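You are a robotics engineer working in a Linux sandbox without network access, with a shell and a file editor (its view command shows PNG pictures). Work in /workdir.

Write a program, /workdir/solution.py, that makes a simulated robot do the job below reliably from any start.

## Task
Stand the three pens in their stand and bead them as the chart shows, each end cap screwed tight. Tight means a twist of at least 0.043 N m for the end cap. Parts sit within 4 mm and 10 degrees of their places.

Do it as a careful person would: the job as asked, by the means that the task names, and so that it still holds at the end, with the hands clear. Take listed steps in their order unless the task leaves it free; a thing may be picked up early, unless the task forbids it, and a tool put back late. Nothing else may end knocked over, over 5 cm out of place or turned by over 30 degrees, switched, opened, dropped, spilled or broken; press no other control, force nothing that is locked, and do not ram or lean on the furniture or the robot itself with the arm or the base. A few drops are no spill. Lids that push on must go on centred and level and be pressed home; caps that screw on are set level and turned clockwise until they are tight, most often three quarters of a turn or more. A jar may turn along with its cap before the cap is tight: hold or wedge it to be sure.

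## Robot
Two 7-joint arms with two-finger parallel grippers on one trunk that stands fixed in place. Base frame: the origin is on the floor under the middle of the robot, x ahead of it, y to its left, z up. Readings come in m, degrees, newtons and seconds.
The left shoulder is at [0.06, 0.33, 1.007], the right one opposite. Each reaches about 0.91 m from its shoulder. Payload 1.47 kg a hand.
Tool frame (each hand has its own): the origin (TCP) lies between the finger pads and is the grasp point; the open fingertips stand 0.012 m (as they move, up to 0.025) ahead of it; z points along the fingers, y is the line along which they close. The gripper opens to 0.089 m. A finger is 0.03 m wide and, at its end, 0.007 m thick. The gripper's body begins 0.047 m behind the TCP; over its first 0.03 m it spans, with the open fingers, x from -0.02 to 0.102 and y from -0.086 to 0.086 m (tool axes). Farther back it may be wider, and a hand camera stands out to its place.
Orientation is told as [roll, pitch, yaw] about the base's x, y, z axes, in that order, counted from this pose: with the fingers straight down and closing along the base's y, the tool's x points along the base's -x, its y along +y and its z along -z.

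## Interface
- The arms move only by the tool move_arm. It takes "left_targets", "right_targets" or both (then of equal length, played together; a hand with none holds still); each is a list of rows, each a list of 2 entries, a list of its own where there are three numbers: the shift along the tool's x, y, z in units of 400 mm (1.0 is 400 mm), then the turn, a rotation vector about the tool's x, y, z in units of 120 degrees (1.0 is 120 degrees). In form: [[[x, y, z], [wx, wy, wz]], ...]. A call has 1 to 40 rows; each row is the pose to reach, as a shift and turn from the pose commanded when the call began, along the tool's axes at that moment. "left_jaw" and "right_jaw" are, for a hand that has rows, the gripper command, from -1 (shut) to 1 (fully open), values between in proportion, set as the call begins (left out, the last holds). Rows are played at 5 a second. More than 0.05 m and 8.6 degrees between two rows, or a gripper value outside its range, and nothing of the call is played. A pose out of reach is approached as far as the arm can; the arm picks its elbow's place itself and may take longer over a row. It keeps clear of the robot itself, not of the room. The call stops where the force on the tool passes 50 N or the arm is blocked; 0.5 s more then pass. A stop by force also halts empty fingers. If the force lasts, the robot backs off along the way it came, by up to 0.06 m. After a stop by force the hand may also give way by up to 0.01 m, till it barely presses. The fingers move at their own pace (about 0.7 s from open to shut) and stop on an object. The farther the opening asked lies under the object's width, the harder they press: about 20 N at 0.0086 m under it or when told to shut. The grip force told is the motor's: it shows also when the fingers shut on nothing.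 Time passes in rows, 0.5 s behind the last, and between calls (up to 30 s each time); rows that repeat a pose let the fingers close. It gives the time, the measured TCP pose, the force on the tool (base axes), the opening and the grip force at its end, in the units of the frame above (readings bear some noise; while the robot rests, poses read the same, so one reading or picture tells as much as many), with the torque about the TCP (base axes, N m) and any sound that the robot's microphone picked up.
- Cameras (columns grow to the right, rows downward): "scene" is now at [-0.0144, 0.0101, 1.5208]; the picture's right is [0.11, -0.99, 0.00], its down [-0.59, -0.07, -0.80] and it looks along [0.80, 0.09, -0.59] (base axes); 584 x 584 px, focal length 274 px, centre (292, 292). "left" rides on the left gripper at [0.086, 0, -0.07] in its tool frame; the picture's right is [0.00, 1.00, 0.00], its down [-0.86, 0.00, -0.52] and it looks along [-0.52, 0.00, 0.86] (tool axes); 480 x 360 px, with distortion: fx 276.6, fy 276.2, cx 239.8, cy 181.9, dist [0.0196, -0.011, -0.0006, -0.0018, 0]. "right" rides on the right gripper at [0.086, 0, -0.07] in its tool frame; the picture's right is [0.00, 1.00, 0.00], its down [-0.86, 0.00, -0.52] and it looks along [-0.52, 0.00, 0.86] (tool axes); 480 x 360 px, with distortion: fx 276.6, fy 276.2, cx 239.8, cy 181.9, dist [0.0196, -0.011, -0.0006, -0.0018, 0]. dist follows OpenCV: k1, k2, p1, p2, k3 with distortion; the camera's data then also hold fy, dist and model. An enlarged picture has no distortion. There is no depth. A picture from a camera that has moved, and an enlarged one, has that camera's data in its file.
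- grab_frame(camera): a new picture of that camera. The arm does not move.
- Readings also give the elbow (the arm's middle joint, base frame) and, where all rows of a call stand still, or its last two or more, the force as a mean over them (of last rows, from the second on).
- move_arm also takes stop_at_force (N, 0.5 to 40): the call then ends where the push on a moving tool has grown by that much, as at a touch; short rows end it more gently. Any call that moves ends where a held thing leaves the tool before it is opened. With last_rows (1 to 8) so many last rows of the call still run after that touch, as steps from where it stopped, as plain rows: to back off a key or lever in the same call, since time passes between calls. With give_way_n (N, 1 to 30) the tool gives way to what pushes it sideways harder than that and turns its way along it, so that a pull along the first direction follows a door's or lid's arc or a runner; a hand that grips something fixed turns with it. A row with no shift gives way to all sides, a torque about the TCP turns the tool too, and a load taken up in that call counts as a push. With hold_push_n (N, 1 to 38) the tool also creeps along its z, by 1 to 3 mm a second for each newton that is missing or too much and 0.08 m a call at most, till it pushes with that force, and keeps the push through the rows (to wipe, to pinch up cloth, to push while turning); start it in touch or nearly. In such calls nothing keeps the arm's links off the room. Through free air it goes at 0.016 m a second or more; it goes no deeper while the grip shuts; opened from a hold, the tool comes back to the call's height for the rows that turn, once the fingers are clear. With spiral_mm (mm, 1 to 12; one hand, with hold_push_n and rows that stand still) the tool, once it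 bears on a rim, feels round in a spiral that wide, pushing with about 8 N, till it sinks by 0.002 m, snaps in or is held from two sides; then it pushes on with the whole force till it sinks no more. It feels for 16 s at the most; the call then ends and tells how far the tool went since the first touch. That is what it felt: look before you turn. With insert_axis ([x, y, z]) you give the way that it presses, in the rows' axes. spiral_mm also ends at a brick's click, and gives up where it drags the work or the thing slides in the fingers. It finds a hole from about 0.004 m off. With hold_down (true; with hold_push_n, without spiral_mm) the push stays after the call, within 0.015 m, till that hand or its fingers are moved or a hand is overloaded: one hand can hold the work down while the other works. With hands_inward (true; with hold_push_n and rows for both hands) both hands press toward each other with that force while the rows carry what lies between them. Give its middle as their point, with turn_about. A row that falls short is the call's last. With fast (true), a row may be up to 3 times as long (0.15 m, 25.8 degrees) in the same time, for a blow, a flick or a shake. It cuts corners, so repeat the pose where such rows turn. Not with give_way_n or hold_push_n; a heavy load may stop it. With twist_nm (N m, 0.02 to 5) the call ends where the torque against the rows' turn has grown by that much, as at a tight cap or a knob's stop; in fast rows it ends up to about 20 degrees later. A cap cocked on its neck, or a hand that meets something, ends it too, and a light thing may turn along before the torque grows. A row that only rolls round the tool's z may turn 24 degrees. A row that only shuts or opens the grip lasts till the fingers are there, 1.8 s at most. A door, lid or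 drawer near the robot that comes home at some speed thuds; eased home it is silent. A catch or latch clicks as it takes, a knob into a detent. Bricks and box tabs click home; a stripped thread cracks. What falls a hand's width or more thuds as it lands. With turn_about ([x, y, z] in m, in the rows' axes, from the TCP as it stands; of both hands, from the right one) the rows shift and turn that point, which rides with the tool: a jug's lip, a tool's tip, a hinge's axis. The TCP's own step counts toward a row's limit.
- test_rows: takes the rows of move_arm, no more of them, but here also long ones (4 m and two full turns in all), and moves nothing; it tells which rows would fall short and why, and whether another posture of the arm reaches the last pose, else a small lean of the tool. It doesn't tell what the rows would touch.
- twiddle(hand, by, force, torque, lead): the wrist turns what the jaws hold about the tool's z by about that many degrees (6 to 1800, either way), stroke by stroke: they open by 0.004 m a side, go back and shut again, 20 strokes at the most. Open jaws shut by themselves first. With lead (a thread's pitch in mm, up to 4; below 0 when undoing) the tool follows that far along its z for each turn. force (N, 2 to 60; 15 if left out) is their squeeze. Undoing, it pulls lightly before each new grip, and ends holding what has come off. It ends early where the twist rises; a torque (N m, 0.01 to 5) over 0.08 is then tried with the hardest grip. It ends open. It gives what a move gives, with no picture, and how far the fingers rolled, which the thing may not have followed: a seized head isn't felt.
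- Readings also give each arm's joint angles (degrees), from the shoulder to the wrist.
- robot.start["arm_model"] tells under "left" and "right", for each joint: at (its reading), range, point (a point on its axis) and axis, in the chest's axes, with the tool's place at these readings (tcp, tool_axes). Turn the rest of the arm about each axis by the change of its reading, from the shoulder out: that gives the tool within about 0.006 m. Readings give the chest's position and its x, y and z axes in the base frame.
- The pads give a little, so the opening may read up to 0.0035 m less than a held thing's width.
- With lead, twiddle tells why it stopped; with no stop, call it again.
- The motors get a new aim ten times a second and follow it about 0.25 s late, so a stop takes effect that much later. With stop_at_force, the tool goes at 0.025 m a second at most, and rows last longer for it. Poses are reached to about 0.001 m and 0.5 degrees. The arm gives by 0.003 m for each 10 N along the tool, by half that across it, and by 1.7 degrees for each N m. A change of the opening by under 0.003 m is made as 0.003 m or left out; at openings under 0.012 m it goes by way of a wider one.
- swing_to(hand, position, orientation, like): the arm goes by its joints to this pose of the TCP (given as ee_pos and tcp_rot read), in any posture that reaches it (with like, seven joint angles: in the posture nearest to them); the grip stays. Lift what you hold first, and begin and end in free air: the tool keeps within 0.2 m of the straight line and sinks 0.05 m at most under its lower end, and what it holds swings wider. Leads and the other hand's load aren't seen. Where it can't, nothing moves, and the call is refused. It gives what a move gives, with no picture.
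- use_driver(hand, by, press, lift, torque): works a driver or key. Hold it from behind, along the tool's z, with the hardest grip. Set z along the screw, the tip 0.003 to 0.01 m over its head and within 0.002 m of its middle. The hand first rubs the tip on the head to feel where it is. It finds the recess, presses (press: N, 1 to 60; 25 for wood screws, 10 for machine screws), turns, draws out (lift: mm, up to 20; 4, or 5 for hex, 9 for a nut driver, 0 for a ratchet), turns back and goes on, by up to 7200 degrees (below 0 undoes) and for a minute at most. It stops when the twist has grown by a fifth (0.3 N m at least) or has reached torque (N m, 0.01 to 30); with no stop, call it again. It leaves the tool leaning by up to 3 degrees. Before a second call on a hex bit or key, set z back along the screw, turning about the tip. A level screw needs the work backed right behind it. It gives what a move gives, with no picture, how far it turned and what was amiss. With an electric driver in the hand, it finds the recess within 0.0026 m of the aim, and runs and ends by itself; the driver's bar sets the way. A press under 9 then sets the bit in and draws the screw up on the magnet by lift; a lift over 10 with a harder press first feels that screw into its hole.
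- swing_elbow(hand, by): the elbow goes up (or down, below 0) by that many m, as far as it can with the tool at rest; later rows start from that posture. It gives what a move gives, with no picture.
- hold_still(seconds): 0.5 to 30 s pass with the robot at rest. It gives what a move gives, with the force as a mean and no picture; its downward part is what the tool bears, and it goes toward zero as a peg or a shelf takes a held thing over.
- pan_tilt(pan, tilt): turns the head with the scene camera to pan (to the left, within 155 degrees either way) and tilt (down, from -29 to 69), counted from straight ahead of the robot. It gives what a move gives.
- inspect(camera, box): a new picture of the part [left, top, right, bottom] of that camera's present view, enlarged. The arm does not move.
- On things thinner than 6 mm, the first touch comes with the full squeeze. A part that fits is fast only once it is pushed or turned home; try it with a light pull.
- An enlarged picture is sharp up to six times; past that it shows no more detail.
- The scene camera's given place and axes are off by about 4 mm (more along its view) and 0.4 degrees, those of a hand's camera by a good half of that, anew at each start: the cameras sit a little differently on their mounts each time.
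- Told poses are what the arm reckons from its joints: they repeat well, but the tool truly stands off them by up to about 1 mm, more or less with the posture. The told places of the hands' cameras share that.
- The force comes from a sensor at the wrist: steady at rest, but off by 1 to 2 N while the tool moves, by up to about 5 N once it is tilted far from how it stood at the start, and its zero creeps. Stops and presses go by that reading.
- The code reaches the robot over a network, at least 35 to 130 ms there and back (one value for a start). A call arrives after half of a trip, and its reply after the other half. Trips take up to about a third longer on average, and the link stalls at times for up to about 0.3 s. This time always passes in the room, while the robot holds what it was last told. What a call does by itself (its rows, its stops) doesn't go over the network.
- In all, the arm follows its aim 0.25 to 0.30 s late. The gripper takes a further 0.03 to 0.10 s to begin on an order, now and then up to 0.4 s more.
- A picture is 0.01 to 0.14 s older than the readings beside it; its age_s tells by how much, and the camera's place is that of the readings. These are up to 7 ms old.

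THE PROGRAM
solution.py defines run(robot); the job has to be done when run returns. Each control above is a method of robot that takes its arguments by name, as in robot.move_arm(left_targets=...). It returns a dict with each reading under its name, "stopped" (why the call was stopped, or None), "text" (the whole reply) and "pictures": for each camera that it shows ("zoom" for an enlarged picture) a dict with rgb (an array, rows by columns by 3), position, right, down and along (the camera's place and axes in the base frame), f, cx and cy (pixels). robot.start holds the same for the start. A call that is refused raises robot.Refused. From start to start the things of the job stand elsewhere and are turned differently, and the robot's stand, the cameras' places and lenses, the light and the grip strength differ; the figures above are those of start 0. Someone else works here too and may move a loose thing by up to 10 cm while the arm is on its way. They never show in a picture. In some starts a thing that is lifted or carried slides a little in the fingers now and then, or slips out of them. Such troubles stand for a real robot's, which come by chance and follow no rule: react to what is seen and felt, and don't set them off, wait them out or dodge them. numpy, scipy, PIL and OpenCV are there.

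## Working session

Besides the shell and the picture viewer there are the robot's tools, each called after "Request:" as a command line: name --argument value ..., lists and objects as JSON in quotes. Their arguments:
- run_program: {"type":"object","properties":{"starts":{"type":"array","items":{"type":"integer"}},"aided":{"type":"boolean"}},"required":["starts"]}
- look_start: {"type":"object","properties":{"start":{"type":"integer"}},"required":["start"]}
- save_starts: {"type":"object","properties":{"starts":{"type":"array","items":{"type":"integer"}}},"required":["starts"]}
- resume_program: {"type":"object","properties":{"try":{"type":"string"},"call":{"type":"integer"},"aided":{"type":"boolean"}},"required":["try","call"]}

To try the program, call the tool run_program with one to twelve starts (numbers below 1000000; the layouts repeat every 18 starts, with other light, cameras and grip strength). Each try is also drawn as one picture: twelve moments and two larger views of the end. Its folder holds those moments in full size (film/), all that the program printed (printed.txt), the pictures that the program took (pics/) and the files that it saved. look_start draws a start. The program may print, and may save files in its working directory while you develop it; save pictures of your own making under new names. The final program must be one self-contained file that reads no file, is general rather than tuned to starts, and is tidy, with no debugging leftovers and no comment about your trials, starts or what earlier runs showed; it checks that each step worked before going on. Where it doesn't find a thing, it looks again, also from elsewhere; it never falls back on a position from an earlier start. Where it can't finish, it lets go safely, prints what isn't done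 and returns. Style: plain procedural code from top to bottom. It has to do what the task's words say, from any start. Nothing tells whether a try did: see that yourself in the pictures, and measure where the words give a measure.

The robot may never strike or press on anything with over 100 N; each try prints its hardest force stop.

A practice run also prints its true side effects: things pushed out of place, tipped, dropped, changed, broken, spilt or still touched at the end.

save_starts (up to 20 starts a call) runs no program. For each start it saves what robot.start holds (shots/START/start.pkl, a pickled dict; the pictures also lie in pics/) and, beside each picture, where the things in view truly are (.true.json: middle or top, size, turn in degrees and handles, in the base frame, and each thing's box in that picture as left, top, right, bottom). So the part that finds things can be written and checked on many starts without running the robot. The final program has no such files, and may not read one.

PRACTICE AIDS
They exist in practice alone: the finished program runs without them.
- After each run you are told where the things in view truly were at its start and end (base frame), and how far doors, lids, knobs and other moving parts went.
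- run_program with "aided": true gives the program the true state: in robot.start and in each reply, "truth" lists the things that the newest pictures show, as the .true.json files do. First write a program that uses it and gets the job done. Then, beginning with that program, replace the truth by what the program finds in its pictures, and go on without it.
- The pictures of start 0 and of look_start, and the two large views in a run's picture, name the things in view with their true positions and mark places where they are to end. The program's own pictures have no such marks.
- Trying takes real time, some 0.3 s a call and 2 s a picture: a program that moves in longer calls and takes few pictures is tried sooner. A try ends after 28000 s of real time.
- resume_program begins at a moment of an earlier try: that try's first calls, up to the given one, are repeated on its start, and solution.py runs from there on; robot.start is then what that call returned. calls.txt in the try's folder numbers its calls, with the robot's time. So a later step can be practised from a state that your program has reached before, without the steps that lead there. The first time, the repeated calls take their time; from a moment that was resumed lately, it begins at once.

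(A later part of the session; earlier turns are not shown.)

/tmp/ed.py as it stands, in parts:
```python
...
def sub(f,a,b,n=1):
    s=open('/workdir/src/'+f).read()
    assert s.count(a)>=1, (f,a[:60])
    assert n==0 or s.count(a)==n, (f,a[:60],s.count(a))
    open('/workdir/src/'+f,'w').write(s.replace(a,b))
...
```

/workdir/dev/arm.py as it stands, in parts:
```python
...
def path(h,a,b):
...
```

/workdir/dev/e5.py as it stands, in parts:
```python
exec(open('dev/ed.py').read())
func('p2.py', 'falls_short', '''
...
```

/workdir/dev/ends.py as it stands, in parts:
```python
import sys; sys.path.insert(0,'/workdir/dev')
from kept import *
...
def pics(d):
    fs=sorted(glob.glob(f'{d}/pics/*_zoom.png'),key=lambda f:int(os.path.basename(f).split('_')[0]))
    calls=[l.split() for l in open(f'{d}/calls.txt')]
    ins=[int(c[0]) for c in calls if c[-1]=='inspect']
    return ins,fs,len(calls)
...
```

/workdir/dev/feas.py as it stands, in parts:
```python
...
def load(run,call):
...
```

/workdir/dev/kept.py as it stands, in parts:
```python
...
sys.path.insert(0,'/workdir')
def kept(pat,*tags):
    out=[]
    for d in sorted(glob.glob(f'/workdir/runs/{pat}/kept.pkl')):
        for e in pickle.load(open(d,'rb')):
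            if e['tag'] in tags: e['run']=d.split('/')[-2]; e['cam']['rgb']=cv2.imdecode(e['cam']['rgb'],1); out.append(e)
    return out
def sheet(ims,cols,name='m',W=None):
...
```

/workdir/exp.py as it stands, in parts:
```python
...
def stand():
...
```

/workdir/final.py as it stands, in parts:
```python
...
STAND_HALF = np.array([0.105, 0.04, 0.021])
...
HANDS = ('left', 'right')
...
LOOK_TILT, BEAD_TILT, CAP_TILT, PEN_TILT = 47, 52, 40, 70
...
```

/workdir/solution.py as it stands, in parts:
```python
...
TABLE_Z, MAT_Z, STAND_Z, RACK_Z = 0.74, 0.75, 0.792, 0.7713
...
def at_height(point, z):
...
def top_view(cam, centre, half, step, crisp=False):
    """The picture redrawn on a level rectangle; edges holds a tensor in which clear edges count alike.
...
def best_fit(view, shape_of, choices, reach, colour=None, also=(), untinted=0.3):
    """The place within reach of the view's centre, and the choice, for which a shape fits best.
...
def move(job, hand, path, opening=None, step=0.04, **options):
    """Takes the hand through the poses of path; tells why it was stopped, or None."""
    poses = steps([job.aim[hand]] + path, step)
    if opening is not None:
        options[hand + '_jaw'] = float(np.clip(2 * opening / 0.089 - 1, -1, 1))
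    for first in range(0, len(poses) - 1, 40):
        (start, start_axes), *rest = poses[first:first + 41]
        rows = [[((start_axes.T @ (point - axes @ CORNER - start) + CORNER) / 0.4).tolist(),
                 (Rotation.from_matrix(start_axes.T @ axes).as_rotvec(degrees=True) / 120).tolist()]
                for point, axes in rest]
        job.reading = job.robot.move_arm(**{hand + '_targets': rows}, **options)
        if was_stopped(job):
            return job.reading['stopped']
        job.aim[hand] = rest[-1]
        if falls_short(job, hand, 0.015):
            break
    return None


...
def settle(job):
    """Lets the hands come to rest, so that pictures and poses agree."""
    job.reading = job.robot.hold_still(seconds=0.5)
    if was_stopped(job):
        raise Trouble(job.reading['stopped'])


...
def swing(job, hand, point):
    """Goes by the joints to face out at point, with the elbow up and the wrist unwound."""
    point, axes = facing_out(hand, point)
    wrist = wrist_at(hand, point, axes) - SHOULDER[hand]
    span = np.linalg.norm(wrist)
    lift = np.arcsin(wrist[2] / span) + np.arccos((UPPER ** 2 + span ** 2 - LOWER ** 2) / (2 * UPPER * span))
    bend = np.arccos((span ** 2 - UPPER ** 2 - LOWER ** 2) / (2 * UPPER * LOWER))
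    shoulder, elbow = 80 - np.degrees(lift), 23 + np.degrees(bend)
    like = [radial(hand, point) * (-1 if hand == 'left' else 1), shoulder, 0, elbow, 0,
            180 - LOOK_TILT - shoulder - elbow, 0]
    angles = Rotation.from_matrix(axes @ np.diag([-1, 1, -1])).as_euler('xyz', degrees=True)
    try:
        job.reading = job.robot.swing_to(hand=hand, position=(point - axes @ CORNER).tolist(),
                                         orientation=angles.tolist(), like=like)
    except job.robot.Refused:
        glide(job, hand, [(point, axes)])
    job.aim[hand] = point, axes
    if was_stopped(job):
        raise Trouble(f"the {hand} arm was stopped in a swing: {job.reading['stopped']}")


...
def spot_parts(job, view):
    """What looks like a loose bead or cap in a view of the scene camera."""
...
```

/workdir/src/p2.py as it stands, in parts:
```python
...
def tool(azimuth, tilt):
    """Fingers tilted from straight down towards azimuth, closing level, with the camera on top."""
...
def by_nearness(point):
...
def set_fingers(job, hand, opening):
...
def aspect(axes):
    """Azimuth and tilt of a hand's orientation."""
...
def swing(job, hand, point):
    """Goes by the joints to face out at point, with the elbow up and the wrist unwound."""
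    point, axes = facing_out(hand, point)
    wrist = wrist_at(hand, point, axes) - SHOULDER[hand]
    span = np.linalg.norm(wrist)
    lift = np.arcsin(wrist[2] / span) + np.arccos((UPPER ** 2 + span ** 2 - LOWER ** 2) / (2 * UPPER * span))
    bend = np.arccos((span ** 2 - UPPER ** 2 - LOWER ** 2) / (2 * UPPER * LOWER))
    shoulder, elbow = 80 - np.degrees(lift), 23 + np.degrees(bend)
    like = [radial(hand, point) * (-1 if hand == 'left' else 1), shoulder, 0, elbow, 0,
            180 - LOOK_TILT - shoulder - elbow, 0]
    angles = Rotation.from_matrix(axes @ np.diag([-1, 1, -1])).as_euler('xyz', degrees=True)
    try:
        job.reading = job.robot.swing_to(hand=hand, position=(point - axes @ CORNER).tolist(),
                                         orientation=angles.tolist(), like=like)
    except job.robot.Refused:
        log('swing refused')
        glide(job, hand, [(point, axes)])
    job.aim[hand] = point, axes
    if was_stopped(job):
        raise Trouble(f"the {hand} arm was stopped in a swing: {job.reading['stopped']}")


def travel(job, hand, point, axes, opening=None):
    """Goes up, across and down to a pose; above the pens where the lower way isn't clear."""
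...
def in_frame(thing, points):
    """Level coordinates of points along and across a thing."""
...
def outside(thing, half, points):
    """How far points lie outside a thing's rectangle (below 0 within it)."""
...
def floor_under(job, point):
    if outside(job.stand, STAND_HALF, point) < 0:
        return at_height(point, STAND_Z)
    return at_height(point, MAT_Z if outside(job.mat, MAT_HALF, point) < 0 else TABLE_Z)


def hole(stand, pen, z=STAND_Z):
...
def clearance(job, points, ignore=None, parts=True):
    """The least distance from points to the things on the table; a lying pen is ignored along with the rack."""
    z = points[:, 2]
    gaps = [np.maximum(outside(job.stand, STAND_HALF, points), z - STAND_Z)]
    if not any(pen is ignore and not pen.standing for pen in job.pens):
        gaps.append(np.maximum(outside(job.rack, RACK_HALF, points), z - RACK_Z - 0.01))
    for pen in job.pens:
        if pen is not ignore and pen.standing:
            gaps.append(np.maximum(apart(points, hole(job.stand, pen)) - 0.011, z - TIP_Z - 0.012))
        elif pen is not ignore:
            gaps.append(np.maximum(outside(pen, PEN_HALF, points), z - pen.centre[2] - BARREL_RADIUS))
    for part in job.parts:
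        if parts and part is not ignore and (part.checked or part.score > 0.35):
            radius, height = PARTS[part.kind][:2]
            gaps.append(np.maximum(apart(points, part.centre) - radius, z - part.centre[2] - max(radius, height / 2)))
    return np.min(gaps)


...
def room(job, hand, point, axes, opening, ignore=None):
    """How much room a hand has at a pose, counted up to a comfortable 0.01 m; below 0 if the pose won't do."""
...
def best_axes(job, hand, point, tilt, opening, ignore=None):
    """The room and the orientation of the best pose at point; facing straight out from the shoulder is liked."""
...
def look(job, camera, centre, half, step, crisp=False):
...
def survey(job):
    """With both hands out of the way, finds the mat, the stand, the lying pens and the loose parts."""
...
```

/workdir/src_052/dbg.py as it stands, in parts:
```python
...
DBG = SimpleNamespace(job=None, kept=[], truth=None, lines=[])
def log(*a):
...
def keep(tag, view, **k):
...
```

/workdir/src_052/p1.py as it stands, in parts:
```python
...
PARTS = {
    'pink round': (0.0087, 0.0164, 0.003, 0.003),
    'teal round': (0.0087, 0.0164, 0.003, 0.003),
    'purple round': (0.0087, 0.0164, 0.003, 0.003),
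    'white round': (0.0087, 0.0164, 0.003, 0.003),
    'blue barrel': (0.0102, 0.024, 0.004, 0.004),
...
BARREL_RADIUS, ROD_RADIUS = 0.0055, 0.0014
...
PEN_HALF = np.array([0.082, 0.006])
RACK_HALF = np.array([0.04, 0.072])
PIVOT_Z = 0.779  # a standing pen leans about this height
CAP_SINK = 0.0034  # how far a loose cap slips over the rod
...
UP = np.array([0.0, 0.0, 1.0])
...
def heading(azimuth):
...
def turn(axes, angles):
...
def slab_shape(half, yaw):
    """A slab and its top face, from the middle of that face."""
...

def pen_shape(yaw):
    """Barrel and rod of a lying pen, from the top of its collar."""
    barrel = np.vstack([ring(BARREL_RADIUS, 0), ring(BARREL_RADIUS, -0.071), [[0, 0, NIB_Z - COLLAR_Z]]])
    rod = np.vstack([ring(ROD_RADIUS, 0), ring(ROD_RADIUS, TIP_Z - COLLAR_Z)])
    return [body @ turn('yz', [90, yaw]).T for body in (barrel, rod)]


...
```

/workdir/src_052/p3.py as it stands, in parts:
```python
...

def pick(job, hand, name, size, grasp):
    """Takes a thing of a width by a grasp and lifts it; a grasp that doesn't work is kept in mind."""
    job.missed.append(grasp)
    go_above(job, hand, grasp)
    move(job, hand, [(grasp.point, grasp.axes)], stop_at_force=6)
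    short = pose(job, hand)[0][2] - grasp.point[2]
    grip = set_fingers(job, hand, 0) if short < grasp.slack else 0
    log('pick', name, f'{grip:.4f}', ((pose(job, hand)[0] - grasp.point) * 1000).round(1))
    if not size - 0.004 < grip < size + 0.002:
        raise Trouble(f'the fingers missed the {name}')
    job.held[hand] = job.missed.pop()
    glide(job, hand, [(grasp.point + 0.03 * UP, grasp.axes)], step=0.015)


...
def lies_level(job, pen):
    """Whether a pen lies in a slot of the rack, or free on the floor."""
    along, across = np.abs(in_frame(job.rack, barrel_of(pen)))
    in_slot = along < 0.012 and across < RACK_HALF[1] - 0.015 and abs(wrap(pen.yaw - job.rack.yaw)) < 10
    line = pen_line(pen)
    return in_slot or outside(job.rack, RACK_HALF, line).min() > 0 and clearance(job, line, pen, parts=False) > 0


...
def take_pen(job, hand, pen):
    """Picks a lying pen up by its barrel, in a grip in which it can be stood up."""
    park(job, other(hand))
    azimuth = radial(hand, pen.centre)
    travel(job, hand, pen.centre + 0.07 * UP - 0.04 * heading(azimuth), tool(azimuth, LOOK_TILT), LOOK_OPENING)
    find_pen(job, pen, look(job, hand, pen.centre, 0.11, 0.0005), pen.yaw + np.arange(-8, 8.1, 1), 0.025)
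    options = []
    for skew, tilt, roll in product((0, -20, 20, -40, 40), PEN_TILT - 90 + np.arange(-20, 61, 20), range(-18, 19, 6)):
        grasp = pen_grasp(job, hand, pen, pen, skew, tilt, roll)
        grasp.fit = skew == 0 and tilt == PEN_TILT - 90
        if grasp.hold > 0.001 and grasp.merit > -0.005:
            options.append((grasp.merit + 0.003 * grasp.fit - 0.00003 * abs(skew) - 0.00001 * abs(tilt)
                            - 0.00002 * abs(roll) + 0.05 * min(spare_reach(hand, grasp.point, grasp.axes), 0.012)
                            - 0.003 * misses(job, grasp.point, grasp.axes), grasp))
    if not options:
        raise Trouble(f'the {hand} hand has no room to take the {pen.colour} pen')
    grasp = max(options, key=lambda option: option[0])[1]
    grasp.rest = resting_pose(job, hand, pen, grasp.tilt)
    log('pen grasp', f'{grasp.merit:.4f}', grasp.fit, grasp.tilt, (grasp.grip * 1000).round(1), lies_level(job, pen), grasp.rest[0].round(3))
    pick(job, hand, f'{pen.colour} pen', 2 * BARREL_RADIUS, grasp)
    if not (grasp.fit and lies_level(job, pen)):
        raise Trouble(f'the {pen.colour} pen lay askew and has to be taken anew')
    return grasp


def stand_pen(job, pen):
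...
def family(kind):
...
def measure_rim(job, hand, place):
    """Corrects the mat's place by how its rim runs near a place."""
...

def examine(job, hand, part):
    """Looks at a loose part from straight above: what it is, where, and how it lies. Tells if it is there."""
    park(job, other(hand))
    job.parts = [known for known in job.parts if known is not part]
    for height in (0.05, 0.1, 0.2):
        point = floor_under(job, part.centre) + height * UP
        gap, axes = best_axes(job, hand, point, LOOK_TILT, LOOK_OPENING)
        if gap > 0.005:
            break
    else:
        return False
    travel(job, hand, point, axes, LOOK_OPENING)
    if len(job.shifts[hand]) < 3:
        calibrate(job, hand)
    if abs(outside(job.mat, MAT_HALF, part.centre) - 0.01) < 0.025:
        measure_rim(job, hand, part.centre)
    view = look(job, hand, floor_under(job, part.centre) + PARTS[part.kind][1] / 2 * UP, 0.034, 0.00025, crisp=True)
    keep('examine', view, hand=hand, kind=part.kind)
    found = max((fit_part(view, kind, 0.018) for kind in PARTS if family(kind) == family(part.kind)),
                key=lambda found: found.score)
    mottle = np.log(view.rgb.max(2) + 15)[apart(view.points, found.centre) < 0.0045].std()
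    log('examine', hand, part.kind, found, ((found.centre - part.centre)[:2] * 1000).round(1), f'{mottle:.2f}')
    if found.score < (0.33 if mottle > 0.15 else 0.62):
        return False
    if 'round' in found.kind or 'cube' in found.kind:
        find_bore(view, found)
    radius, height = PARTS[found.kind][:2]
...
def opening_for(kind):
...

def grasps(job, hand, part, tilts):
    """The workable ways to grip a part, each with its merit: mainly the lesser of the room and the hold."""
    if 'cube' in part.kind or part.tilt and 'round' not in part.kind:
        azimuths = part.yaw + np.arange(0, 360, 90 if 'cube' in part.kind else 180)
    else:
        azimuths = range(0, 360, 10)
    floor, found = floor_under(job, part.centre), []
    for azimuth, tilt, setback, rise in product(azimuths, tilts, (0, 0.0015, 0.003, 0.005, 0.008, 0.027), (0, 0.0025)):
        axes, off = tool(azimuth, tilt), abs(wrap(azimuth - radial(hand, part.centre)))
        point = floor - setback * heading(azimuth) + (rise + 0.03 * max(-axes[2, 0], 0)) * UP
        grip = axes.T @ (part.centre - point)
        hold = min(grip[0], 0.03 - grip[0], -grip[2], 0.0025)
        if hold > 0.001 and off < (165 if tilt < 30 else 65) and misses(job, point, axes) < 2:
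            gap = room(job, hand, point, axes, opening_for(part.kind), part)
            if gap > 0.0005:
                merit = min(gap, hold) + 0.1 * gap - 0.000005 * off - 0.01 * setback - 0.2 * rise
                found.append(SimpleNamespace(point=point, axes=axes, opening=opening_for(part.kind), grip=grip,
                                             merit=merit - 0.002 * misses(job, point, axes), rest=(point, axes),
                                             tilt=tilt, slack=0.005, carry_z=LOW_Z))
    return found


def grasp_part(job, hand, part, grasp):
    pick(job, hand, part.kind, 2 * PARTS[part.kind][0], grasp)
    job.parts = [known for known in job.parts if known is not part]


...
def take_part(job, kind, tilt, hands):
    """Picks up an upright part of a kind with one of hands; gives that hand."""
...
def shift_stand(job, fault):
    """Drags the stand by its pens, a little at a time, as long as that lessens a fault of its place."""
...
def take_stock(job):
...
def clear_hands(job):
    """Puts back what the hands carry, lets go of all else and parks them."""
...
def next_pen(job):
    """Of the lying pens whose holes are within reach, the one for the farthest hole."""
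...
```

```bash
cd /workdir && cat > dev/at.py <<'E'
import sys; sys.path.insert(0,'/workdir/dev')
from kept import *
import glob,os,json
def shots(d,t0,t1):
    d='/workdir/runs/'+d
    fs=sorted(glob.glob(f'{d}/pics/*_zoom.png'),key=lambda f:int(os.path.basename(f).split('_')[0]))
    ins=[l.split() for l in open(f'{d}/calls.txt') if l.split()[-1]=='inspect']
    return [(int(c[0]),float(c[1]),f) for c,f in zip(ins,fs) if t0<float(c[1])<t1]
def cam_of(f):
    j=json.load(open(f.replace('.png','.json')))
    c={k:np.array(j[k]) for k in ('position','right','down','along','f','cx','cy')}
    c['rgb']=np.float32(cv2.imread(f)[...,::-1]); return c
def tile(s,size=(320,240)):
    return cv2.putText(np.ascontiguousarray(cv2.resize(cv2.imread(s[2])[...,::-1],size,interpolation=cv2.INTER_AREA)),f'#{s[0]} {s[1]:.0f}',(2,14),0,0.5,(255,255,0),1)
E
python3 - <<'E'
import sys; sys.path.insert(0,'dev')
from at import *
s=shots('052_start201',1278,1376)
for x in s: print(x[0],x[1],cam_of(x[2])['position'].round(2), end='; ')
pick=[x for x in s if cam_of(x[2])['position'][2]<1.4 and cam_of(x[2])['position'][1]>0.2]
sc=[x for x in s if cam_of(x[2])['position'][2]>1.4]
sheet([tile(x,(480,360)) for x in [sc[5]]+pick[:3]],2)
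E
```

```text
878 1290.5 [-0.02  0.    1.51]; 879 1291.2 [-0.02  0.    1.51]; 880 1291.9 [-0.02  0.    1.51]; 881 1292.2 [-0.02  0.    1.51]; 882 1292.9 [-0.02  0.    1.51]; 883 1293.7 [-0.02  0.    1.51]; 884 1294.5 [-0.02  0.    1.51]; 885 1295.2 [-0.02  0.    1.51]; 889 1301.0 [ 0.84 -0.44  0.93]; 894 1308.3 [-0.02  0.    1.51]; 895 1309.0 [-0.02  0.    1.51]; 896 1309.7 [-0.02  0.    1.51]; 897 1310.0 [-0.02  0.    1.51]; 898 1310.8 [-0.02  0.    1.51]; 899 1311.5 [-0.02  0.    1.51]; 900 1312.2 [-0.02  0.    1.51]; 901 1313.0 [-0.02  0.    1.51]; 905 1318.5 [ 0.84 -0.44  0.93]; 913 1332.0 [0.76 0.38 1.12]; 917 1337.2 [0.53 0.38 1.12]; 921 1342.5 [0.76 0.16 1.12]; 925 1347.5 [0.54 0.17 1.12]; 932 1358.8 [ 0.76 -0.11  1.12]; 936 1364.0 [ 0.54 -0.12  1.12]; 940 1370.4 [ 0.76 -0.33  1.12]; 944 1375.5 [ 0.54 -0.33  1.12]; 
```

View /workdir/pics/m.png

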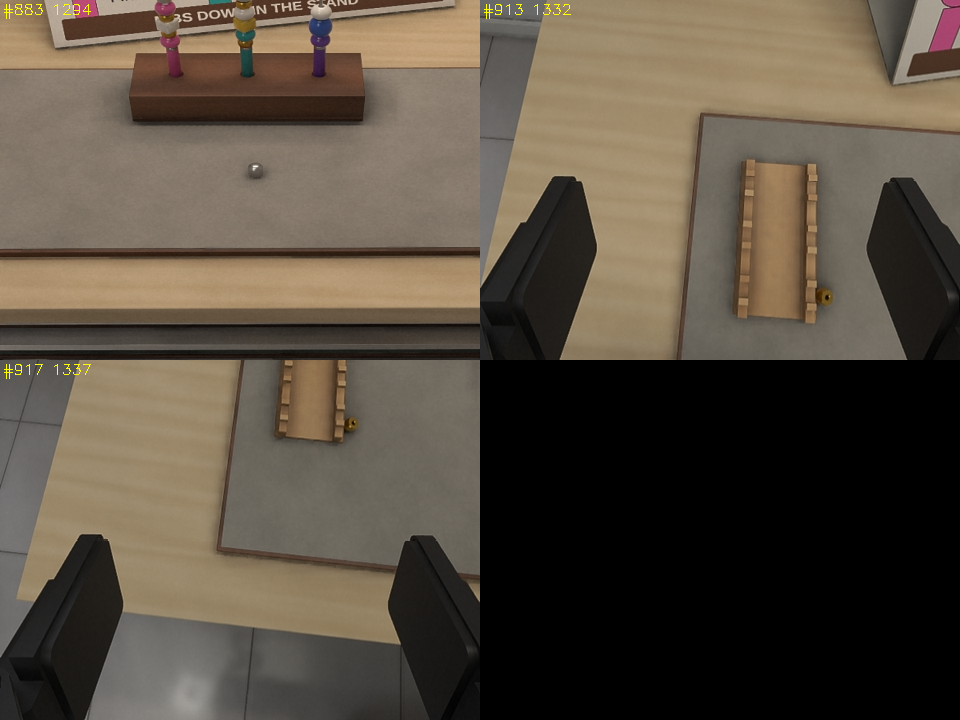

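```bash
cd /workdir && python3 - <<'E'
import sys; sys.path.insert(0,'dev')
from at import *
s=shots('052_start207',470,1075)
hand=[x for x in s if cam_of(x[2])['position'][2]<1.4]
print(' '.join(f"{x[0]}:{x[1]:.0f}{(cam_of(x[2])['position']*100).round().astype(int)}".replace('  ',' ') for x in hand if x[1]<620 or x[1]>900))
E
```

```text
313:479[ 73 -17 109] 320:490[ 81 -23 94] 343:518[ 75 -22 94] 353:532[ 57 -15 112] 356:536[ 70 -14 109] 359:539[ 76 -19 109] 360:540[ 76 -19 109] 368:550[ 73 -17 109] 375:561[ 77 -34 94] 384:575[ 57 -15 112] 387:579[ 70 -14 109] 390:582[ 76 -19 109] 391:582[ 76 -19 109] 399:592[ 73 -17 109] 406:603[60 6 94] 583:908[ 60 -3 112] 586:912[ 72 -2 109] 589:914[ 65 -5 109] 590:914[ 65 -5 109] 598:926[ 69 -3 109] 607:940[ 67 -38 94] 616:953[ 57 -15 112] 619:958[ 63 -14 109] 622:960[ 70 -18 109] 623:960[ 70 -18 109] 631:972[ 67 -16 109] 638:984[ 62 -27 94] 647:998[ 57 -15 112] 650:1002[ 64 -14 109] 653:1005[ 70 -18 109] 654:1006[ 70 -18 109] 662:1016[ 67 -16 109] 669:1027[ 83 -23 94] 674:1034[ 83 -23 94] 679:1040[ 83 -23 94] 697:1059[ 84 -23 94] 702:1066[ 83 -23 94] 707:1072[ 83 -23 94]
```

```bash
cd /workdir && python3 - <<'E'
import sys; sys.path.insert(0,'dev')
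from at import *
s=shots('052_start207',0,1275)
d={x[0]:x for x in s}
sc=[x for x in s if cam_of(x[2])['position'][2]>1.4]
print([(x[0],round(x[1])) for x in sc][:60])
vis=[x for x in s if abs(cam_of(x[2])['position'][2]-1.12)<0.01]
print([(x[0],round(x[1])) for x in vis])
sheet([tile(d[k]) for k in (320,343,353,583,616,669)],3)
E
```

```text
[(5, 9), (6, 9), (7, 9), (8, 10), (27, 32), (28, 33), (29, 33), (30, 35), (31, 36), (32, 37), (33, 38), (34, 39), (35, 40), (36, 41), (37, 41), (38, 42), (39, 43), (40, 44), (41, 45), (42, 46), (43, 48), (44, 48), (45, 49), (46, 50), (47, 51), (48, 51), (332, 507), (333, 508), (334, 508), (335, 509), (336, 510), (337, 510), (338, 511), (339, 512), (686, 1049), (687, 1050), (688, 1050), (689, 1050), (690, 1051), (691, 1052), (692, 1053), (693, 1053), (714, 1081), (715, 1082), (716, 1082), (717, 1082), (718, 1083), (719, 1084), (720, 1084), (721, 1085), (742, 1113), (743, 1114), (744, 1114), (745, 1115), (746, 1115), (747, 1116), (748, 1117), (749, 1117), (770, 1145), (771, 1146)]
[(12, 15), (13, 15), (14, 15), (21, 25), (22, 25), (23, 25), (64, 83), (115, 169), (128, 191), (132, 196), (145, 217), (164, 250), (187, 297), (228, 362), (262, 410), (298, 460), (353, 532), (384, 575), (420, 625), (550, 861), (583, 908), (616, 953), (647, 998)]
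```

View /workdir/pics/m.png

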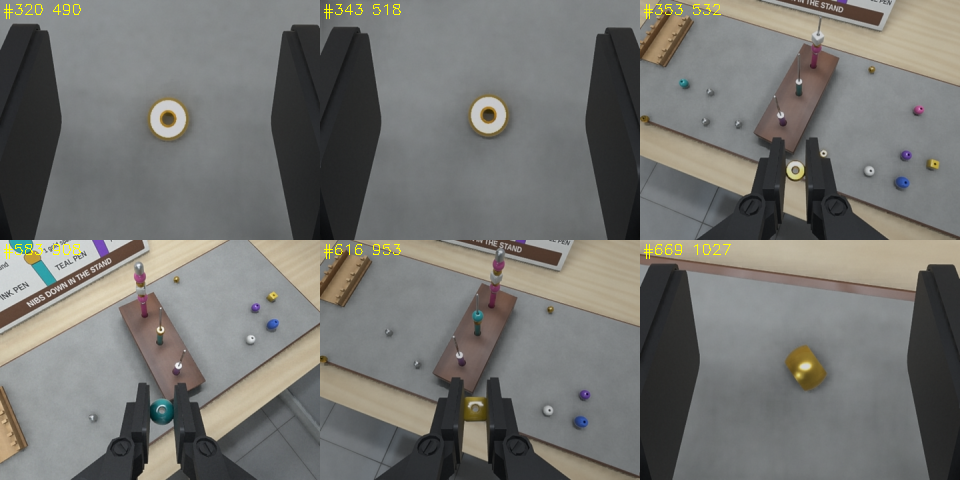

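```bash
cd /workdir && python3 - <<'E'
import sys; sys.path.insert(0,'dev')
from at import *
from solution import *
s=shots('052_start207',0,1275)
d={x[0]:x for x in s}
for k in (14,23,64,115,128,132,145,164,187,353,647):
    cam=cam_of(d[k][2])
    c=np.array([0.76,-0.11,STAND_Z])
    f=best_fit(top_view(cam,c,0.25,0.002),stand_shape,np.arange(150,200,2),0.14,'brown')
    print(k,d[k][1],f.centre.round(3),f.yaw,round(f.score,2),cam['position'].round(2))
E
sed -n 100,146p runs/052_start207/calls.txt | sed 's/move_arm/m/;s/hold_still/h/;s/swing_to/s/;s/inspect/I/;s/ s / /' | tr '\n' ';'
```

```text
14 15.1 [ 0.806 -0.12   0.792] 172 0.63 [ 0.69 -0.16  1.12]
23 25.4 [ 0.802 -0.124  0.792] 174 0.68 [ 0.69 -0.06  1.12]
64 83.4 [ 0.802 -0.124  0.792] 174 0.52 [ 0.69 -0.06  1.12]
115 169.4 [ 0.806 -0.12   0.792] 172 0.57 [ 0.68 -0.16  1.12]
128 191.1 [ 0.744 -0.096  0.792] 174 0.43 [ 0.66 -0.13  1.12]
132 196.0 [ 0.746 -0.096  0.792] 174 0.69 [ 0.58 -0.16  1.12]
145 216.9 [ 0.712 -0.098  0.792] 174 0.59 [ 0.57 -0.15  1.12]
164 250.3 [ 0.71  -0.102  0.792] 174 0.46 [ 0.6  -0.03  1.12]
187 297.1 [ 0.708 -0.1    0.792] 174 0.42 [ 0.6  -0.03  1.12]
353 532.1 [ 0.712 -0.098  0.792] 174 0.48 [ 0.57 -0.15  1.12]
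647 997.5 [ 0.712 -0.096  0.792] 174 0.49 [ 0.57 -0.15  1.12]
100 148.3 m;101 149.8 m;102 151.2 m;103 153.1 m;104 155.0 s;105 157.8 m;106 158.9 h;107 160.2 m;108 161.4 m;109 162.4 m;110 163.4 m;111 165.3 m;112 166.6 s;113 168.2 m;114 169.3 h;115 169.4 I;116 171.5 s;117 174.3 m;118 175.4 h;119 177.8 m;120 179.2 m;121 182.4 m;122 183.4 m;123 184.4 m;124 187.1 m;125 188.3 s;126 189.9 m;127 191.0 h;128 191.1 I;129 193.3 s;130 194.9 m;131 196.0 h;132 196.0 I;133 198.4 s;134 201.3 m;135 202.3 h;136 204.8 m;137 206.0 m;138 207.9 m;139 208.9 m;140 209.9 m;141 212.8 m;142 214.2 s;143 215.8 m;144 216.8 h;145 216.9 I;146 219.1 s;
```

```bash
cd /workdir; python3 - <<'E'
import sys; sys.path.insert(0,'dev')
from at import *
from solution import *
s=shots('052_start201',1278,1376); d={x[0]:x for x in s}
ims=[]
c=np.array([0.753,0.33,0])
for k,z in ((913,0.775),(921,0.775),(917,0.775)):
    cam=cam_of(d[k][2]); print(cam['position'].round(4))
    v=top_view(cam,at_height(c,z),(0.085,0.055),0.00025)
    im=np.ascontiguousarray(np.uint8(v.rgb[::-1,::-1]))
    for g in range(-80,81,10):
        cv2.line(im,(0,340-g*4),(8,340-g*4),(255,0,0),1)
        if abs(g)<55: cv2.line(im,(220-g*4,0),(220-g*4,8),(255,0,0),1)
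    ims.append(im)
sheet(ims,3)
E
```

```text
[0.7552 0.3825 1.1185]
[0.7568 0.1613 1.1187]
[0.5346 0.3799 1.1188]
```

View /workdir/pics/m.png

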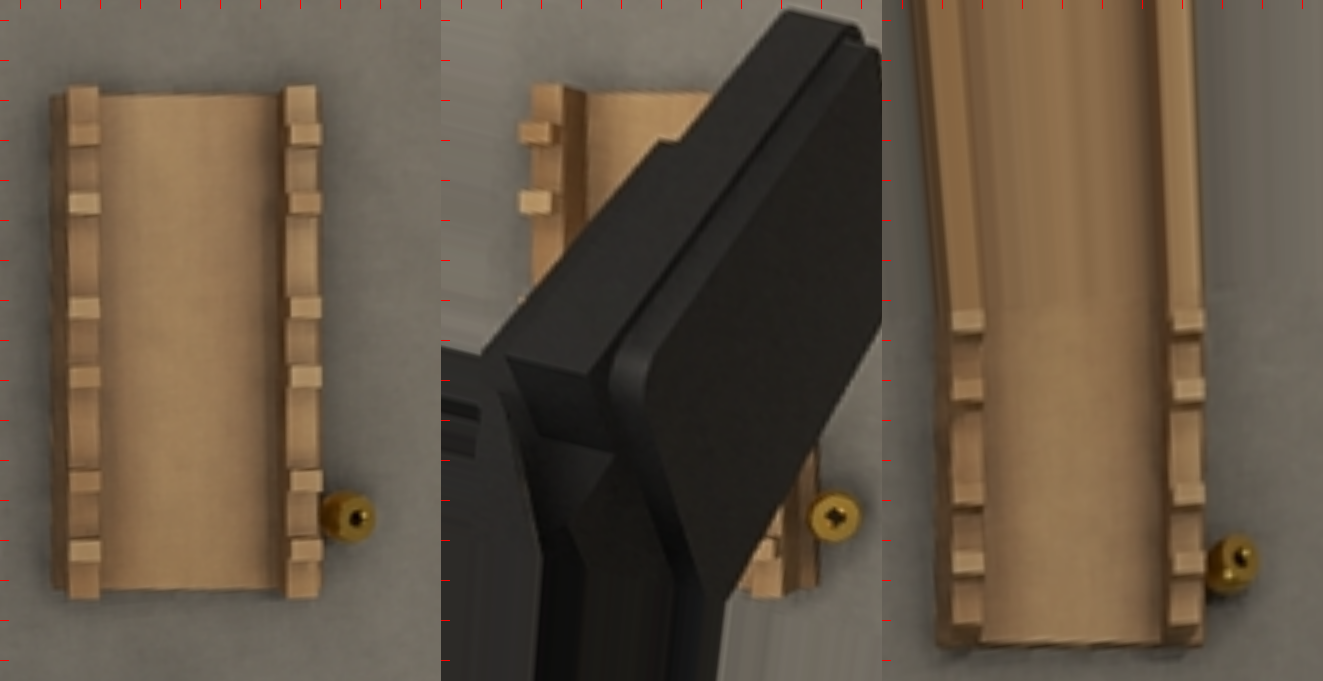

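```bash
cd /workdir
cat > dev/o1.py <<'E'
import sys; sys.path.insert(0,'dev')
from at import *
import solution as S
from solution import *
NS=SimpleNamespace
job=NS(stand=NS(centre=np.array([0.802,0.028,STAND_Z]),yaw=90),mat=NS(centre=np.array([0.719,0.028,MAT_Z]),yaw=90),rack=NS(centre=np.array([9,0.338,RACK_Z]),yaw=-90),parts=[],missed=[],
  pens=[NS(index=k,standing=True) for k in range(3)])
s=shots('052_start201',1278,1376); d={x[0]:x for x in s}
for k in (884,885,913,917,921):
    cam=cam_of(d[k][2]); rgb=cam['rgb']
    v=top_view(cam,np.array([0.72,0.33,0.757]),(0.12,0.1),0.0008)
    m=top_view(cam,np.array([0.63,0.33,0.757]) if k!=913 else np.array([0.75,0.25,0.757]),0.02,0.002).rgb.reshape(-1,3).mean(0)
    cam['rgb']=np.float32(rgb*(m.mean()/m))
    v=top_view(cam,np.array([0.72,0.33,0.757]),(0.12,0.1),0.0008)
    print(k,[(p.kind,(p.centre[:2]*1000).round().tolist(),round(float(p.score),2),round(float(max(p.likeness.values())),2)) for p in spot_parts(job,v)])
E
python3 dev/o1.py
```

```text
884 [('gold spacer', [711.0, 296.0], 0.48, 0.65)]
885 []
913 [('gold spacer', [706.0, 294.0], 0.55, 0.7)]
917 [('gold spacer', [706.0, 293.0], 0.49, 0.64), ('gold spacer', [754.0, 361.0], 0.26, 0.36), ('gold spacer', [757.0, 304.0], 0.38, 0.47)]
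921 [('gold spacer', [706.0, 292.0], 0.59, 0.69), ('white round', [718.0, 363.0], 0.25, 0.37), ('white cube', [829.0, 302.0], 0.3, 0.45)]
```

```bash
cd /workdir && python3 - <<'E'
exec(open('dev/ed.py').read())
sub('p1.py',"RACK_HALF = np.array([0.04, 0.072])\n","RACK_HALF, COMB_HALF = np.array([0.032, 0.064]), np.array([0.004, 0.064, 0.008])\nPLATE_Z, COMB_Z, TEETH_Z = 0.753, 0.766, 0.776  # of the rack, which is two combs on a plate\n")
sub('p1.py','''def pen_shape(yaw):''','''def rack_shape(yaw):
    apart = (RACK_HALF[0] - COMB_HALF[0]) * heading(yaw)
    return [body + side * apart for body in slab_shape(COMB_HALF, yaw) for side in (-1, 1)]


def pen_shape(yaw):'''.replace('apart','offset'))
sub('p2.py','''        return at_height(point, STAND_Z)
''','''        return at_height(point, STAND_Z)
    if outside(job.rack, RACK_HALF, point) < 0:
        return at_height(point, PLATE_Z)
''')
sub('p2.py','''        gaps.append(np.maximum(outside(job.rack, RACK_HALF, points), z - RACK_Z - 0.01))
''','''        from_combs = np.maximum(RACK_HALF[0] - 2 * COMB_HALF[0] - np.abs(in_frame(job.rack, points)[:, 0]), z - TEETH_Z)
        gaps.append(np.maximum(outside(job.rack, RACK_HALF, points), np.minimum(from_combs, z - PLATE_Z + 0.001)))
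''')
sub('p2.py','''        if clearance(job, ray, parts=False) > 0.003 and outside(job.rack, RACK_HALF + 0.008, centre) > 0 \\
''','''        by_lying_pens = outside(job.rack, RACK_HALF, centre) < 0.016 and not all(pen.standing for pen in job.pens)
        if clearance(job, ray, parts=False) > 0.003 and not by_lying_pens \\
''')
sub('p3.py',"across < RACK_HALF[1] - 0.015 and","across < RACK_HALF[1] - 0.007 and")
sub('p3.py',"outside(job.rack, RACK_HALF, line).min() > 0 and","outside(job.rack, RACK_HALF, line).min() > 0.008 and")
sub('p3.py','''def examine(job, hand, part):''','''def measure_rack(job, hand):
    view = look(job, hand, at_height(job.rack.centre, COMB_Z), 0.09, 0.0005)
    keep('rack', view, hand=hand, rack=job.rack)
    found = best_fit(view, rack_shape, job.rack.yaw + np.arange(-2, 2.1, 0.5), 0.006)
    log('rack', found, ((found.centre - view.centre) * 1000).round(1), round(job.rack.yaw, 1))
    if found.score > 0.15:
        job.rack = found


def examine(job, hand, part):''')
sub('p3.py','''        measure_rim(job, hand, part.centre)
''','''        measure_rim(job, hand, part.centre)
    if outside(job.rack, RACK_HALF, part.centre) < 0.018:
        measure_rack(job, hand)
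''')
# any-azimuth grasps
sub('p3.py','''def pick(job, hand, name, size, grasp):
    """Takes a thing of a width by a grasp and lifts it; a grasp that doesn't work is kept in mind."""''','''def pick(job, hand, name, widths, grasp):
    """Takes a thing of one of widths by a grasp and lifts it; a grasp that doesn't work is kept in mind."""''')
sub('p3.py',"if not size - 0.004 < grip < size + 0.002:","if not min(widths) - 0.004 < grip < max(widths) + 0.002:")
sub('p3.py',"f'{pen.colour} pen', 2 * BARREL_RADIUS, grasp)","f'{pen.colour} pen', [2 * BARREL_RADIUS], grasp)")
sub('p3.py','''    if 'cube' in part.kind or part.tilt and 'round' not in part.kind:
        azimuths = part.yaw + np.arange(0, 360, 90 if 'cube' in part.kind else 180)
    else:
        azimuths = range(0, 360, 10)
    floor, found = floor_under(job, part.centre), []
''','''    azimuths = part.yaw + np.arange(0, 360, 90 if 'cube' in part.kind else 10)
    floor, opening, found = floor_under(job, part.centre), max(widths_of(part)) + 0.01, []
''')
sub('p3.py',"gap = room(job, hand, point, axes, opening_for(part.kind), part)","gap = room(job, hand, point, axes, opening, part)")
sub('p3.py',"axes=axes, opening=opening_for(part.kind), grip=grip,","axes=axes, opening=opening, grip=grip,")
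sub('p3.py','''def grasps(job, hand, part, tilts):''','''def widths_of(part):
    """The widths that the fingers may find on a part: a lying one may also be gripped by its ends."""
    radius, height = PARTS[part.kind][:2]
    return [2 * radius, height] if part.tilt else [2 * radius]


def grasps(job, hand, part, tilts):''')
sub('p3.py',"pick(job, hand, part.kind, 2 * PARTS[part.kind][0], grasp)","pick(job, hand, part.kind, widths_of(part), grasp)")
E
sh build.sh; cat > dev/o2.py <<'E'
import sys,time; sys.path.insert(0,'dev')
from at import *
from solution import *
NS=SimpleNamespace
s=shots('052_start201',1278,1376); d={x[0]:x for x in s}
for k in (913,917,921):
    v=top_view(cam_of(d[k][2]),np.array([0.753,0.338,COMB_Z]),0.09,0.0005)
    f=best_fit(v,rack_shape,-90+np.arange(-2,2.1,0.5),0.006); print(k,f.centre.round(4),f.yaw,round(f.score,2))
def mk(stand,yaw,maty):
    return NS(stand=NS(centre=np.array([*stand,STAND_Z]),yaw=yaw),mat=NS(centre=np.array([0.719,maty,MAT_Z]),yaw=90),rack=NS(centre=np.array([0.753,maty+0.309,RACK_Z]),yaw=-90),parts=[],missed=[],
      pens=[NS(index=k,standing=True) for k in range(3)])
def best(job,hand,part):
    way = turn('yz', [part.tilt, part.yaw]) @ UP; options=[]
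    for grasp, tilt in product(grasps(job, hand, part, (-15, -8, 0, 10, 25, 40, 60)), range(-15, 61, 5)):
        upward = (tool(0, tilt) @ grasp.axes.T @ way)[2]
        askew = np.degrees(np.arccos(np.clip(abs(upward), -1, 1)))
        options.append((grasp.merit - 0.00004 * askew, grasp, tilt, askew))
    if not options: return None
    m,g,t,a=max(options,key=lambda o:o[0]); return round(g.merit,4),round(aspect(g.axes)[0]),g.tilt,t,round(a),(g.grip*1000).round(1)
t=time.time()
job=mk((0.802,0.028),90,0.028)
for tilt,yaw in ((0,0),(90,0),(90,90)):
    print(best(job,'left',NS(kind='gold spacer',centre=np.array([0.705,0.298,0.756]),tilt=tilt,yaw=yaw)), best(job,'left',NS(kind='gold spacer',centre=np.array([0.76,0.321,0.759]),tilt=tilt,yaw=yaw)))
job=mk((0.711,-0.101),174,-0.068)
for yaw in (0,30,60,90,120,150):
    print(yaw,best(job,'right',NS(kind='gold spacer',centre=np.array([0.832,-0.228,0.7566]),tilt=90,yaw=yaw)))
print(time.time()-t)
E
python3 dev/o2.py
```

```text
913 [0.7545 0.3355 0.766 ] -90.0 0.6
917 [0.7505 0.3355 0.766 ] -89.5 0.35
921 [0.754  0.3365 0.766 ] -91.5 0.17
(np.float64(0.0024), 270, 0, 0, 0, array([ 3., -0., -6.])) (np.float64(0.0019), 90, 0, 0, 0, array([ 3. , -0. , -3.5]))
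(np.float64(0.0024), 270, 0, -15, 90, array([ 3., -0., -6.])) (np.float64(0.0019), 90, 0, -10, 90, array([ 3. , -0. , -3.5]))
(np.float64(0.0022), 270, -8, 60, 22, array([ 2.7, -0. , -2.2])) (np.float64(0.0019), 90, 0, 60, 30, array([ 3. , -0. , -3.5]))
0 (np.float64(0.0035), 0, 60, -15, 15, array([ 5.7,  0. , -3.3]))
30 (np.float64(0.0034), 30, 60, -15, 15, array([ 5.7,  0. , -3.3]))
60 (np.float64(0.0033), 40, 60, -15, 25, array([ 5.7,  0. , -3.3]))
90 (np.float64(0.0032), 60, 40, -15, 45, array([ 4.2,  0. , -5.1]))
120 (np.float64(0.0033), -30, 25, -15, 56, array([ 2.8,  0. , -6. ]))
150 (np.float64(0.0035), 0, 60, -15, 33, array([ 5.7,  0. , -3.3]))
8.267760992050171
```

```bash
cd /workdir && python3 - <<'E'
exec(open('dev/ed.py').read())
sub('p3.py',"if found.score > 0.15:\n        job.rack","if found.score > 0.2:\n        job.rack")
E
cat > dev/t_drop.py <<'E'

def target(job, rng, mode, r):
    if mode == 'rack':
        side = rng.choice([-1, 1, 1]); 
        if rng.random() < 0.25: return job.rack.centre + turn('z', job.rack.yaw) @ [rng.uniform(-0.03, 0.03), -(0.064 + r + 0.001), 0]
        return job.rack.centre + turn('z', job.rack.yaw) @ [side * (0.032 + r + 0.001), rng.uniform(-0.06, 0.04), 0]
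    if mode == 'in':
        return job.rack.centre + turn('z', job.rack.yaw) @ [rng.uniform(-0.015, 0.015), rng.uniform(-0.05, 0.04), 0]
    if mode == 'stand':
        while True:
            p = job.stand.centre + np.r_[rng.uniform(-0.13, 0.13, 2), 0]
            if r + 0.001 < outside(job.stand, STAND_HALF, p) < r + 0.004 and p[0] < 0.85: return p
    if mode == 'top':
        return job.stand.centre + turn('z', job.stand.yaw) @ [rng.uniform(-0.09, 0.09), rng.choice([-1, 1]) * 0.024, 0]
    if mode == 'far':
        return np.array([rng.uniform(0.81, 0.86), job.mat.centre[1] + rng.choice([-1, -1, 1]) * rng.uniform(0.13, 0.36), 0])
    if mode == 'part':
        q = rng.choice([p for p in job.parts if p.score > 0.45]); return q.centre + (PARTS[q.kind][0] + r + 0.001) * heading(rng.uniform(0, 360))
    return np.array([rng.uniform(0.58, 0.85), job.mat.centre[1] + rng.uniform(-0.37, 0.37), 0])

def TEST(job):
    global likeliest
    plain = likeliest
    rng = np.random.default_rng(int(job.reading['left_ee_pos'][0] * 1e4) + int(job.robot.start['pictures']['scene']['rgb'].mean() * 100))
    def attempt(f, n=4):
        for k in range(n):
            try:
                if k: clear_hands(job); survey(job)
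                return f()
            except (Trouble, job.robot.Refused) as t:
                log('TROUBLE', t); notes.append(str(t)[:45])
    notes = []
    take_stock(job); survey(job)
    def stand_all():
        while not all(pen.standing for pen in job.pens):
            shift_stand(job, out_of_reach); stand_pen(job, next_pen(job))
    attempt(stand_all)
    for kind, mode in PLAN(rng):
        notes = []; likeliest = plain; r = PARTS[kind][0]
        for _ in range(30):
            p = floor_under(job, target(job, rng, mode, r)); hand = by_nearness(p)[0]
            ok = [(z, tilt) for z in (0.03, 0.045, 0.06) for tilt in (BEAD_TILT, 20) if best_axes(job, hand, p + z * UP, tilt, 0.03)[0] > 0.003]
            if ok: break
        else:
            print(kind, mode, 'no target'); continue
        if not attempt(lambda: take_part(job, kind, BEAD_TILT, [hand])):
            print(kind, mode, 'not taken', notes); continue
        others = [q.centre for q in job.parts if family(q.kind) == family(kind)]
        def only_new(job, kind):
            all_parts = job.parts
            job.parts = [q for q in all_parts if all(apart(q.centre, o) > 0.008 for o in others)]
            try: return plain(job, kind)
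            finally: job.parts = all_parts
        z = ok[0][0]; tilt = rng.choice([t for zz, t in ok if zz == z] + [20] * any(t == 20 for zz, t in ok if zz == z))
        axes = best_axes(job, hand, p + z * UP, tilt, 0.03)[1]
        try:
            travel(job, hand, at_height(p - axes @ job.held[hand].grip, p[2] + z), axes)
            set_fingers(job, hand, 0.032)
        except Trouble as t: notes.append('slip')
        job.held.pop(hand, None)
        t0, n0 = job.reading['clock'], len(DBG.lines)
        log('DROP', kind, mode, p.round(3))
        likeliest = only_new
        clear_hands(job); survey(job)
        got = attempt(lambda: take_part(job, kind, BEAD_TILT, HANDS))
        lines = DBG.lines[n0:]
        print(f"{t0:.0f} {kind} {mode} {'ok' if got else 'FAILED'} {job.reading['clock'] - t0:.0f}s", *[f"{w[0]}{sum(f' {w} ' in l for l in lines)}" for w in ('examine', 'relay', 'drag')], *notes)
        attempt(lambda: clear_hands(job)); survey(job)

def PLAN(rng):
    kinds = ['gold spacer', 'gold spacer', 'end cap', 'blue barrel', 'teal round', 'yellow cube', 'white round', 'white cube']
    return list(zip(rng.permutation(kinds), ['rack', 'far', 'in', 'rack', 'stand', 'far', 'in', 'part']))
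E
sh build.sh dev/t_drop.py
```

```text
(no output)
```

Request:
run_program --starts '[201,186]'

```text
start 201: the program ran to its end; ended at 1187 s after 825 calls; force stops 0; side effects: none; picture: runs/053_start201/film.png
truly, at the start (base frame, m): pen stand middle [0.799, 0.028, 0.771], turned -90.0 degrees; pink pen middle [0.753, 0.308, 0.771], turned 0.0 degrees; pink round bead middle [0.739, -0.313, 0.758], turned 94.0 degrees; gold spacer bead middle [0.543, 0.383, 0.744], turned -163.0 degrees; white cube bead middle [0.622, -0.287, 0.757], turned -90.0 degrees; gold spacer bead middle [0.64, -0.082, 0.754], turned -35.0 degrees; pink round bead middle [0.544, 0.269, 0.748], turned -19.0 degrees; teal pen middle [0.797, 0.308, 0.771], turned 0.0 degrees; gold spacer bead middle [0.709, -0.113, 0.754], turned -141.0 degrees; teal round bead middle [0.578, 0.321, 0.758], turned 74.0 degrees; yellow cube bead middle [0.674, -0.287, 0.757], turned -90.0 degrees; white round bead middle [0.802, -0.178, 0.758], turned 154.0 degrees; gold spacer bead middle [0.637, -0.113, 0.754], turned 176.0 degrees; purple pen middle [0.709, 0.308, 0.771], turned 0.0 degrees; purple round bead middle [0.674, -0.237, 0.758], turned -90.0 degrees; blue barrel bead middle [0.622, -0.237, 0.762], turned -90.0 degrees
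truly, at the end (base frame, m): pen stand middle [0.801, 0.029, 0.771], turned -90.0 degrees; pink pen middle [0.803, 0.093, 0.833], turned -24.0 degrees; pink round bead middle [0.739, -0.313, 0.758], turned 94.0 degrees; gold spacer bead middle [0.543, 0.383, 0.744], turned -163.0 degrees; white cube bead middle [0.666, 0.2, 0.757], turned 78.0 degrees; gold spacer bead middle [0.64, -0.082, 0.754], turned -35.0 degrees; pink round bead middle [0.544, 0.269, 0.748], turned -19.0 degrees; teal pen middle [0.803, 0.03, 0.833], turned -30.0 degrees; gold spacer bead middle [0.709, -0.113, 0.754], turned -141.0 degrees; teal round bead middle [0.603, -0.16, 0.758], turned -140.0 degrees; yellow cube bead middle [0.829, -0.212, 0.757], turned -81.0 degrees; gold spacer bead middle [0.637, -0.113, 0.754], turned 176.0 degrees; purple pen middle [0.803, -0.035, 0.833], turned -25.0 degrees; purple round bead middle [0.674, -0.237, 0.758], turned -90.0 degrees; blue barrel bead middle [0.602, 0.022, 0.762], turned -47.0 degrees; white round bead middle [0.548, 0.187, 0.748], turned -89.0 degrees
217 gold spacer rack ok 63s e2 r1 d0
322 yellow cube far ok 29s e1 r0 d0
427 white round in ok 122s e2 r1 d0
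597 blue barrel rack ok 64s e2 r1 d0
702 end cap stand ok 72s e2 r1 d0
818 teal round far ok 131s e4 r3 d0
1040 white cube in ok 62s e2 r1 d0
1142 gold spacer part ok 26s e1 r0 d0
done -0.3371 [(0, False), (0, False), (0, False)]

start 186: the program ran to its end; ended at 1629 s after 1113 calls; force stops 0; side effects: none; picture: runs/053_start186/film.png
truly, at the start (base frame, m): pen stand middle [0.798, -0.068, 0.771], turned -90.0 degrees; pink pen middle [0.753, 0.212, 0.771], turned 0.0 degrees; pink round bead middle [0.732, -0.412, 0.758], turned 65.0 degrees; gold spacer bead middle [0.612, 0.141, 0.754], turned -163.0 degrees; white cube bead middle [0.621, -0.383, 0.757], turned -90.0 degrees; gold spacer bead middle [0.699, -0.19, 0.754], turned 112.0 degrees; pink round bead middle [0.657, 0.181, 0.758], turned 13.0 degrees; teal pen middle [0.797, 0.212, 0.771], turned 0.0 degrees; gold spacer bead middle [0.615, -0.196, 0.754], turned -76.0 degrees; teal round bead middle [0.537, 0.139, 0.748], turned 18.0 degrees; yellow cube bead middle [0.673, -0.383, 0.757], turned -90.0 degrees; white round bead middle [0.654, -0.184, 0.758], turned 146.0 degrees; gold spacer bead middle [0.743, -0.197, 0.754], turned 178.0 degrees; purple pen middle [0.709, 0.212, 0.771], turned 0.0 degrees; purple round bead middle [0.673, -0.333, 0.758], turned -90.0 degrees; blue barrel bead middle [0.621, -0.333, 0.762], turned -90.0 degrees
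truly, at the end (base frame, m): 
223 end cap rack ok 66s e2 r1 d0
332 yellow cube far FAILED 498s e19 r1 d0 no yellow cube is to be found no yellow cube is to be found no yellow cube is to be found no yellow cube is to be found
863 blue barrel in ok 139s e2 r1 d0 slip
1077 gold spacer rack ok 29s e1 r0 d0
1150 white round stand ok 74s e2 r1 d0
1274 teal round far ok 27s e1 r0 d0
1404 white cube in ok 92s e5 r1 d0
1539 gold spacer part ok 69s e2 r1 d0
done -0.424 [(0, False), (0, False), (0, False)]
```

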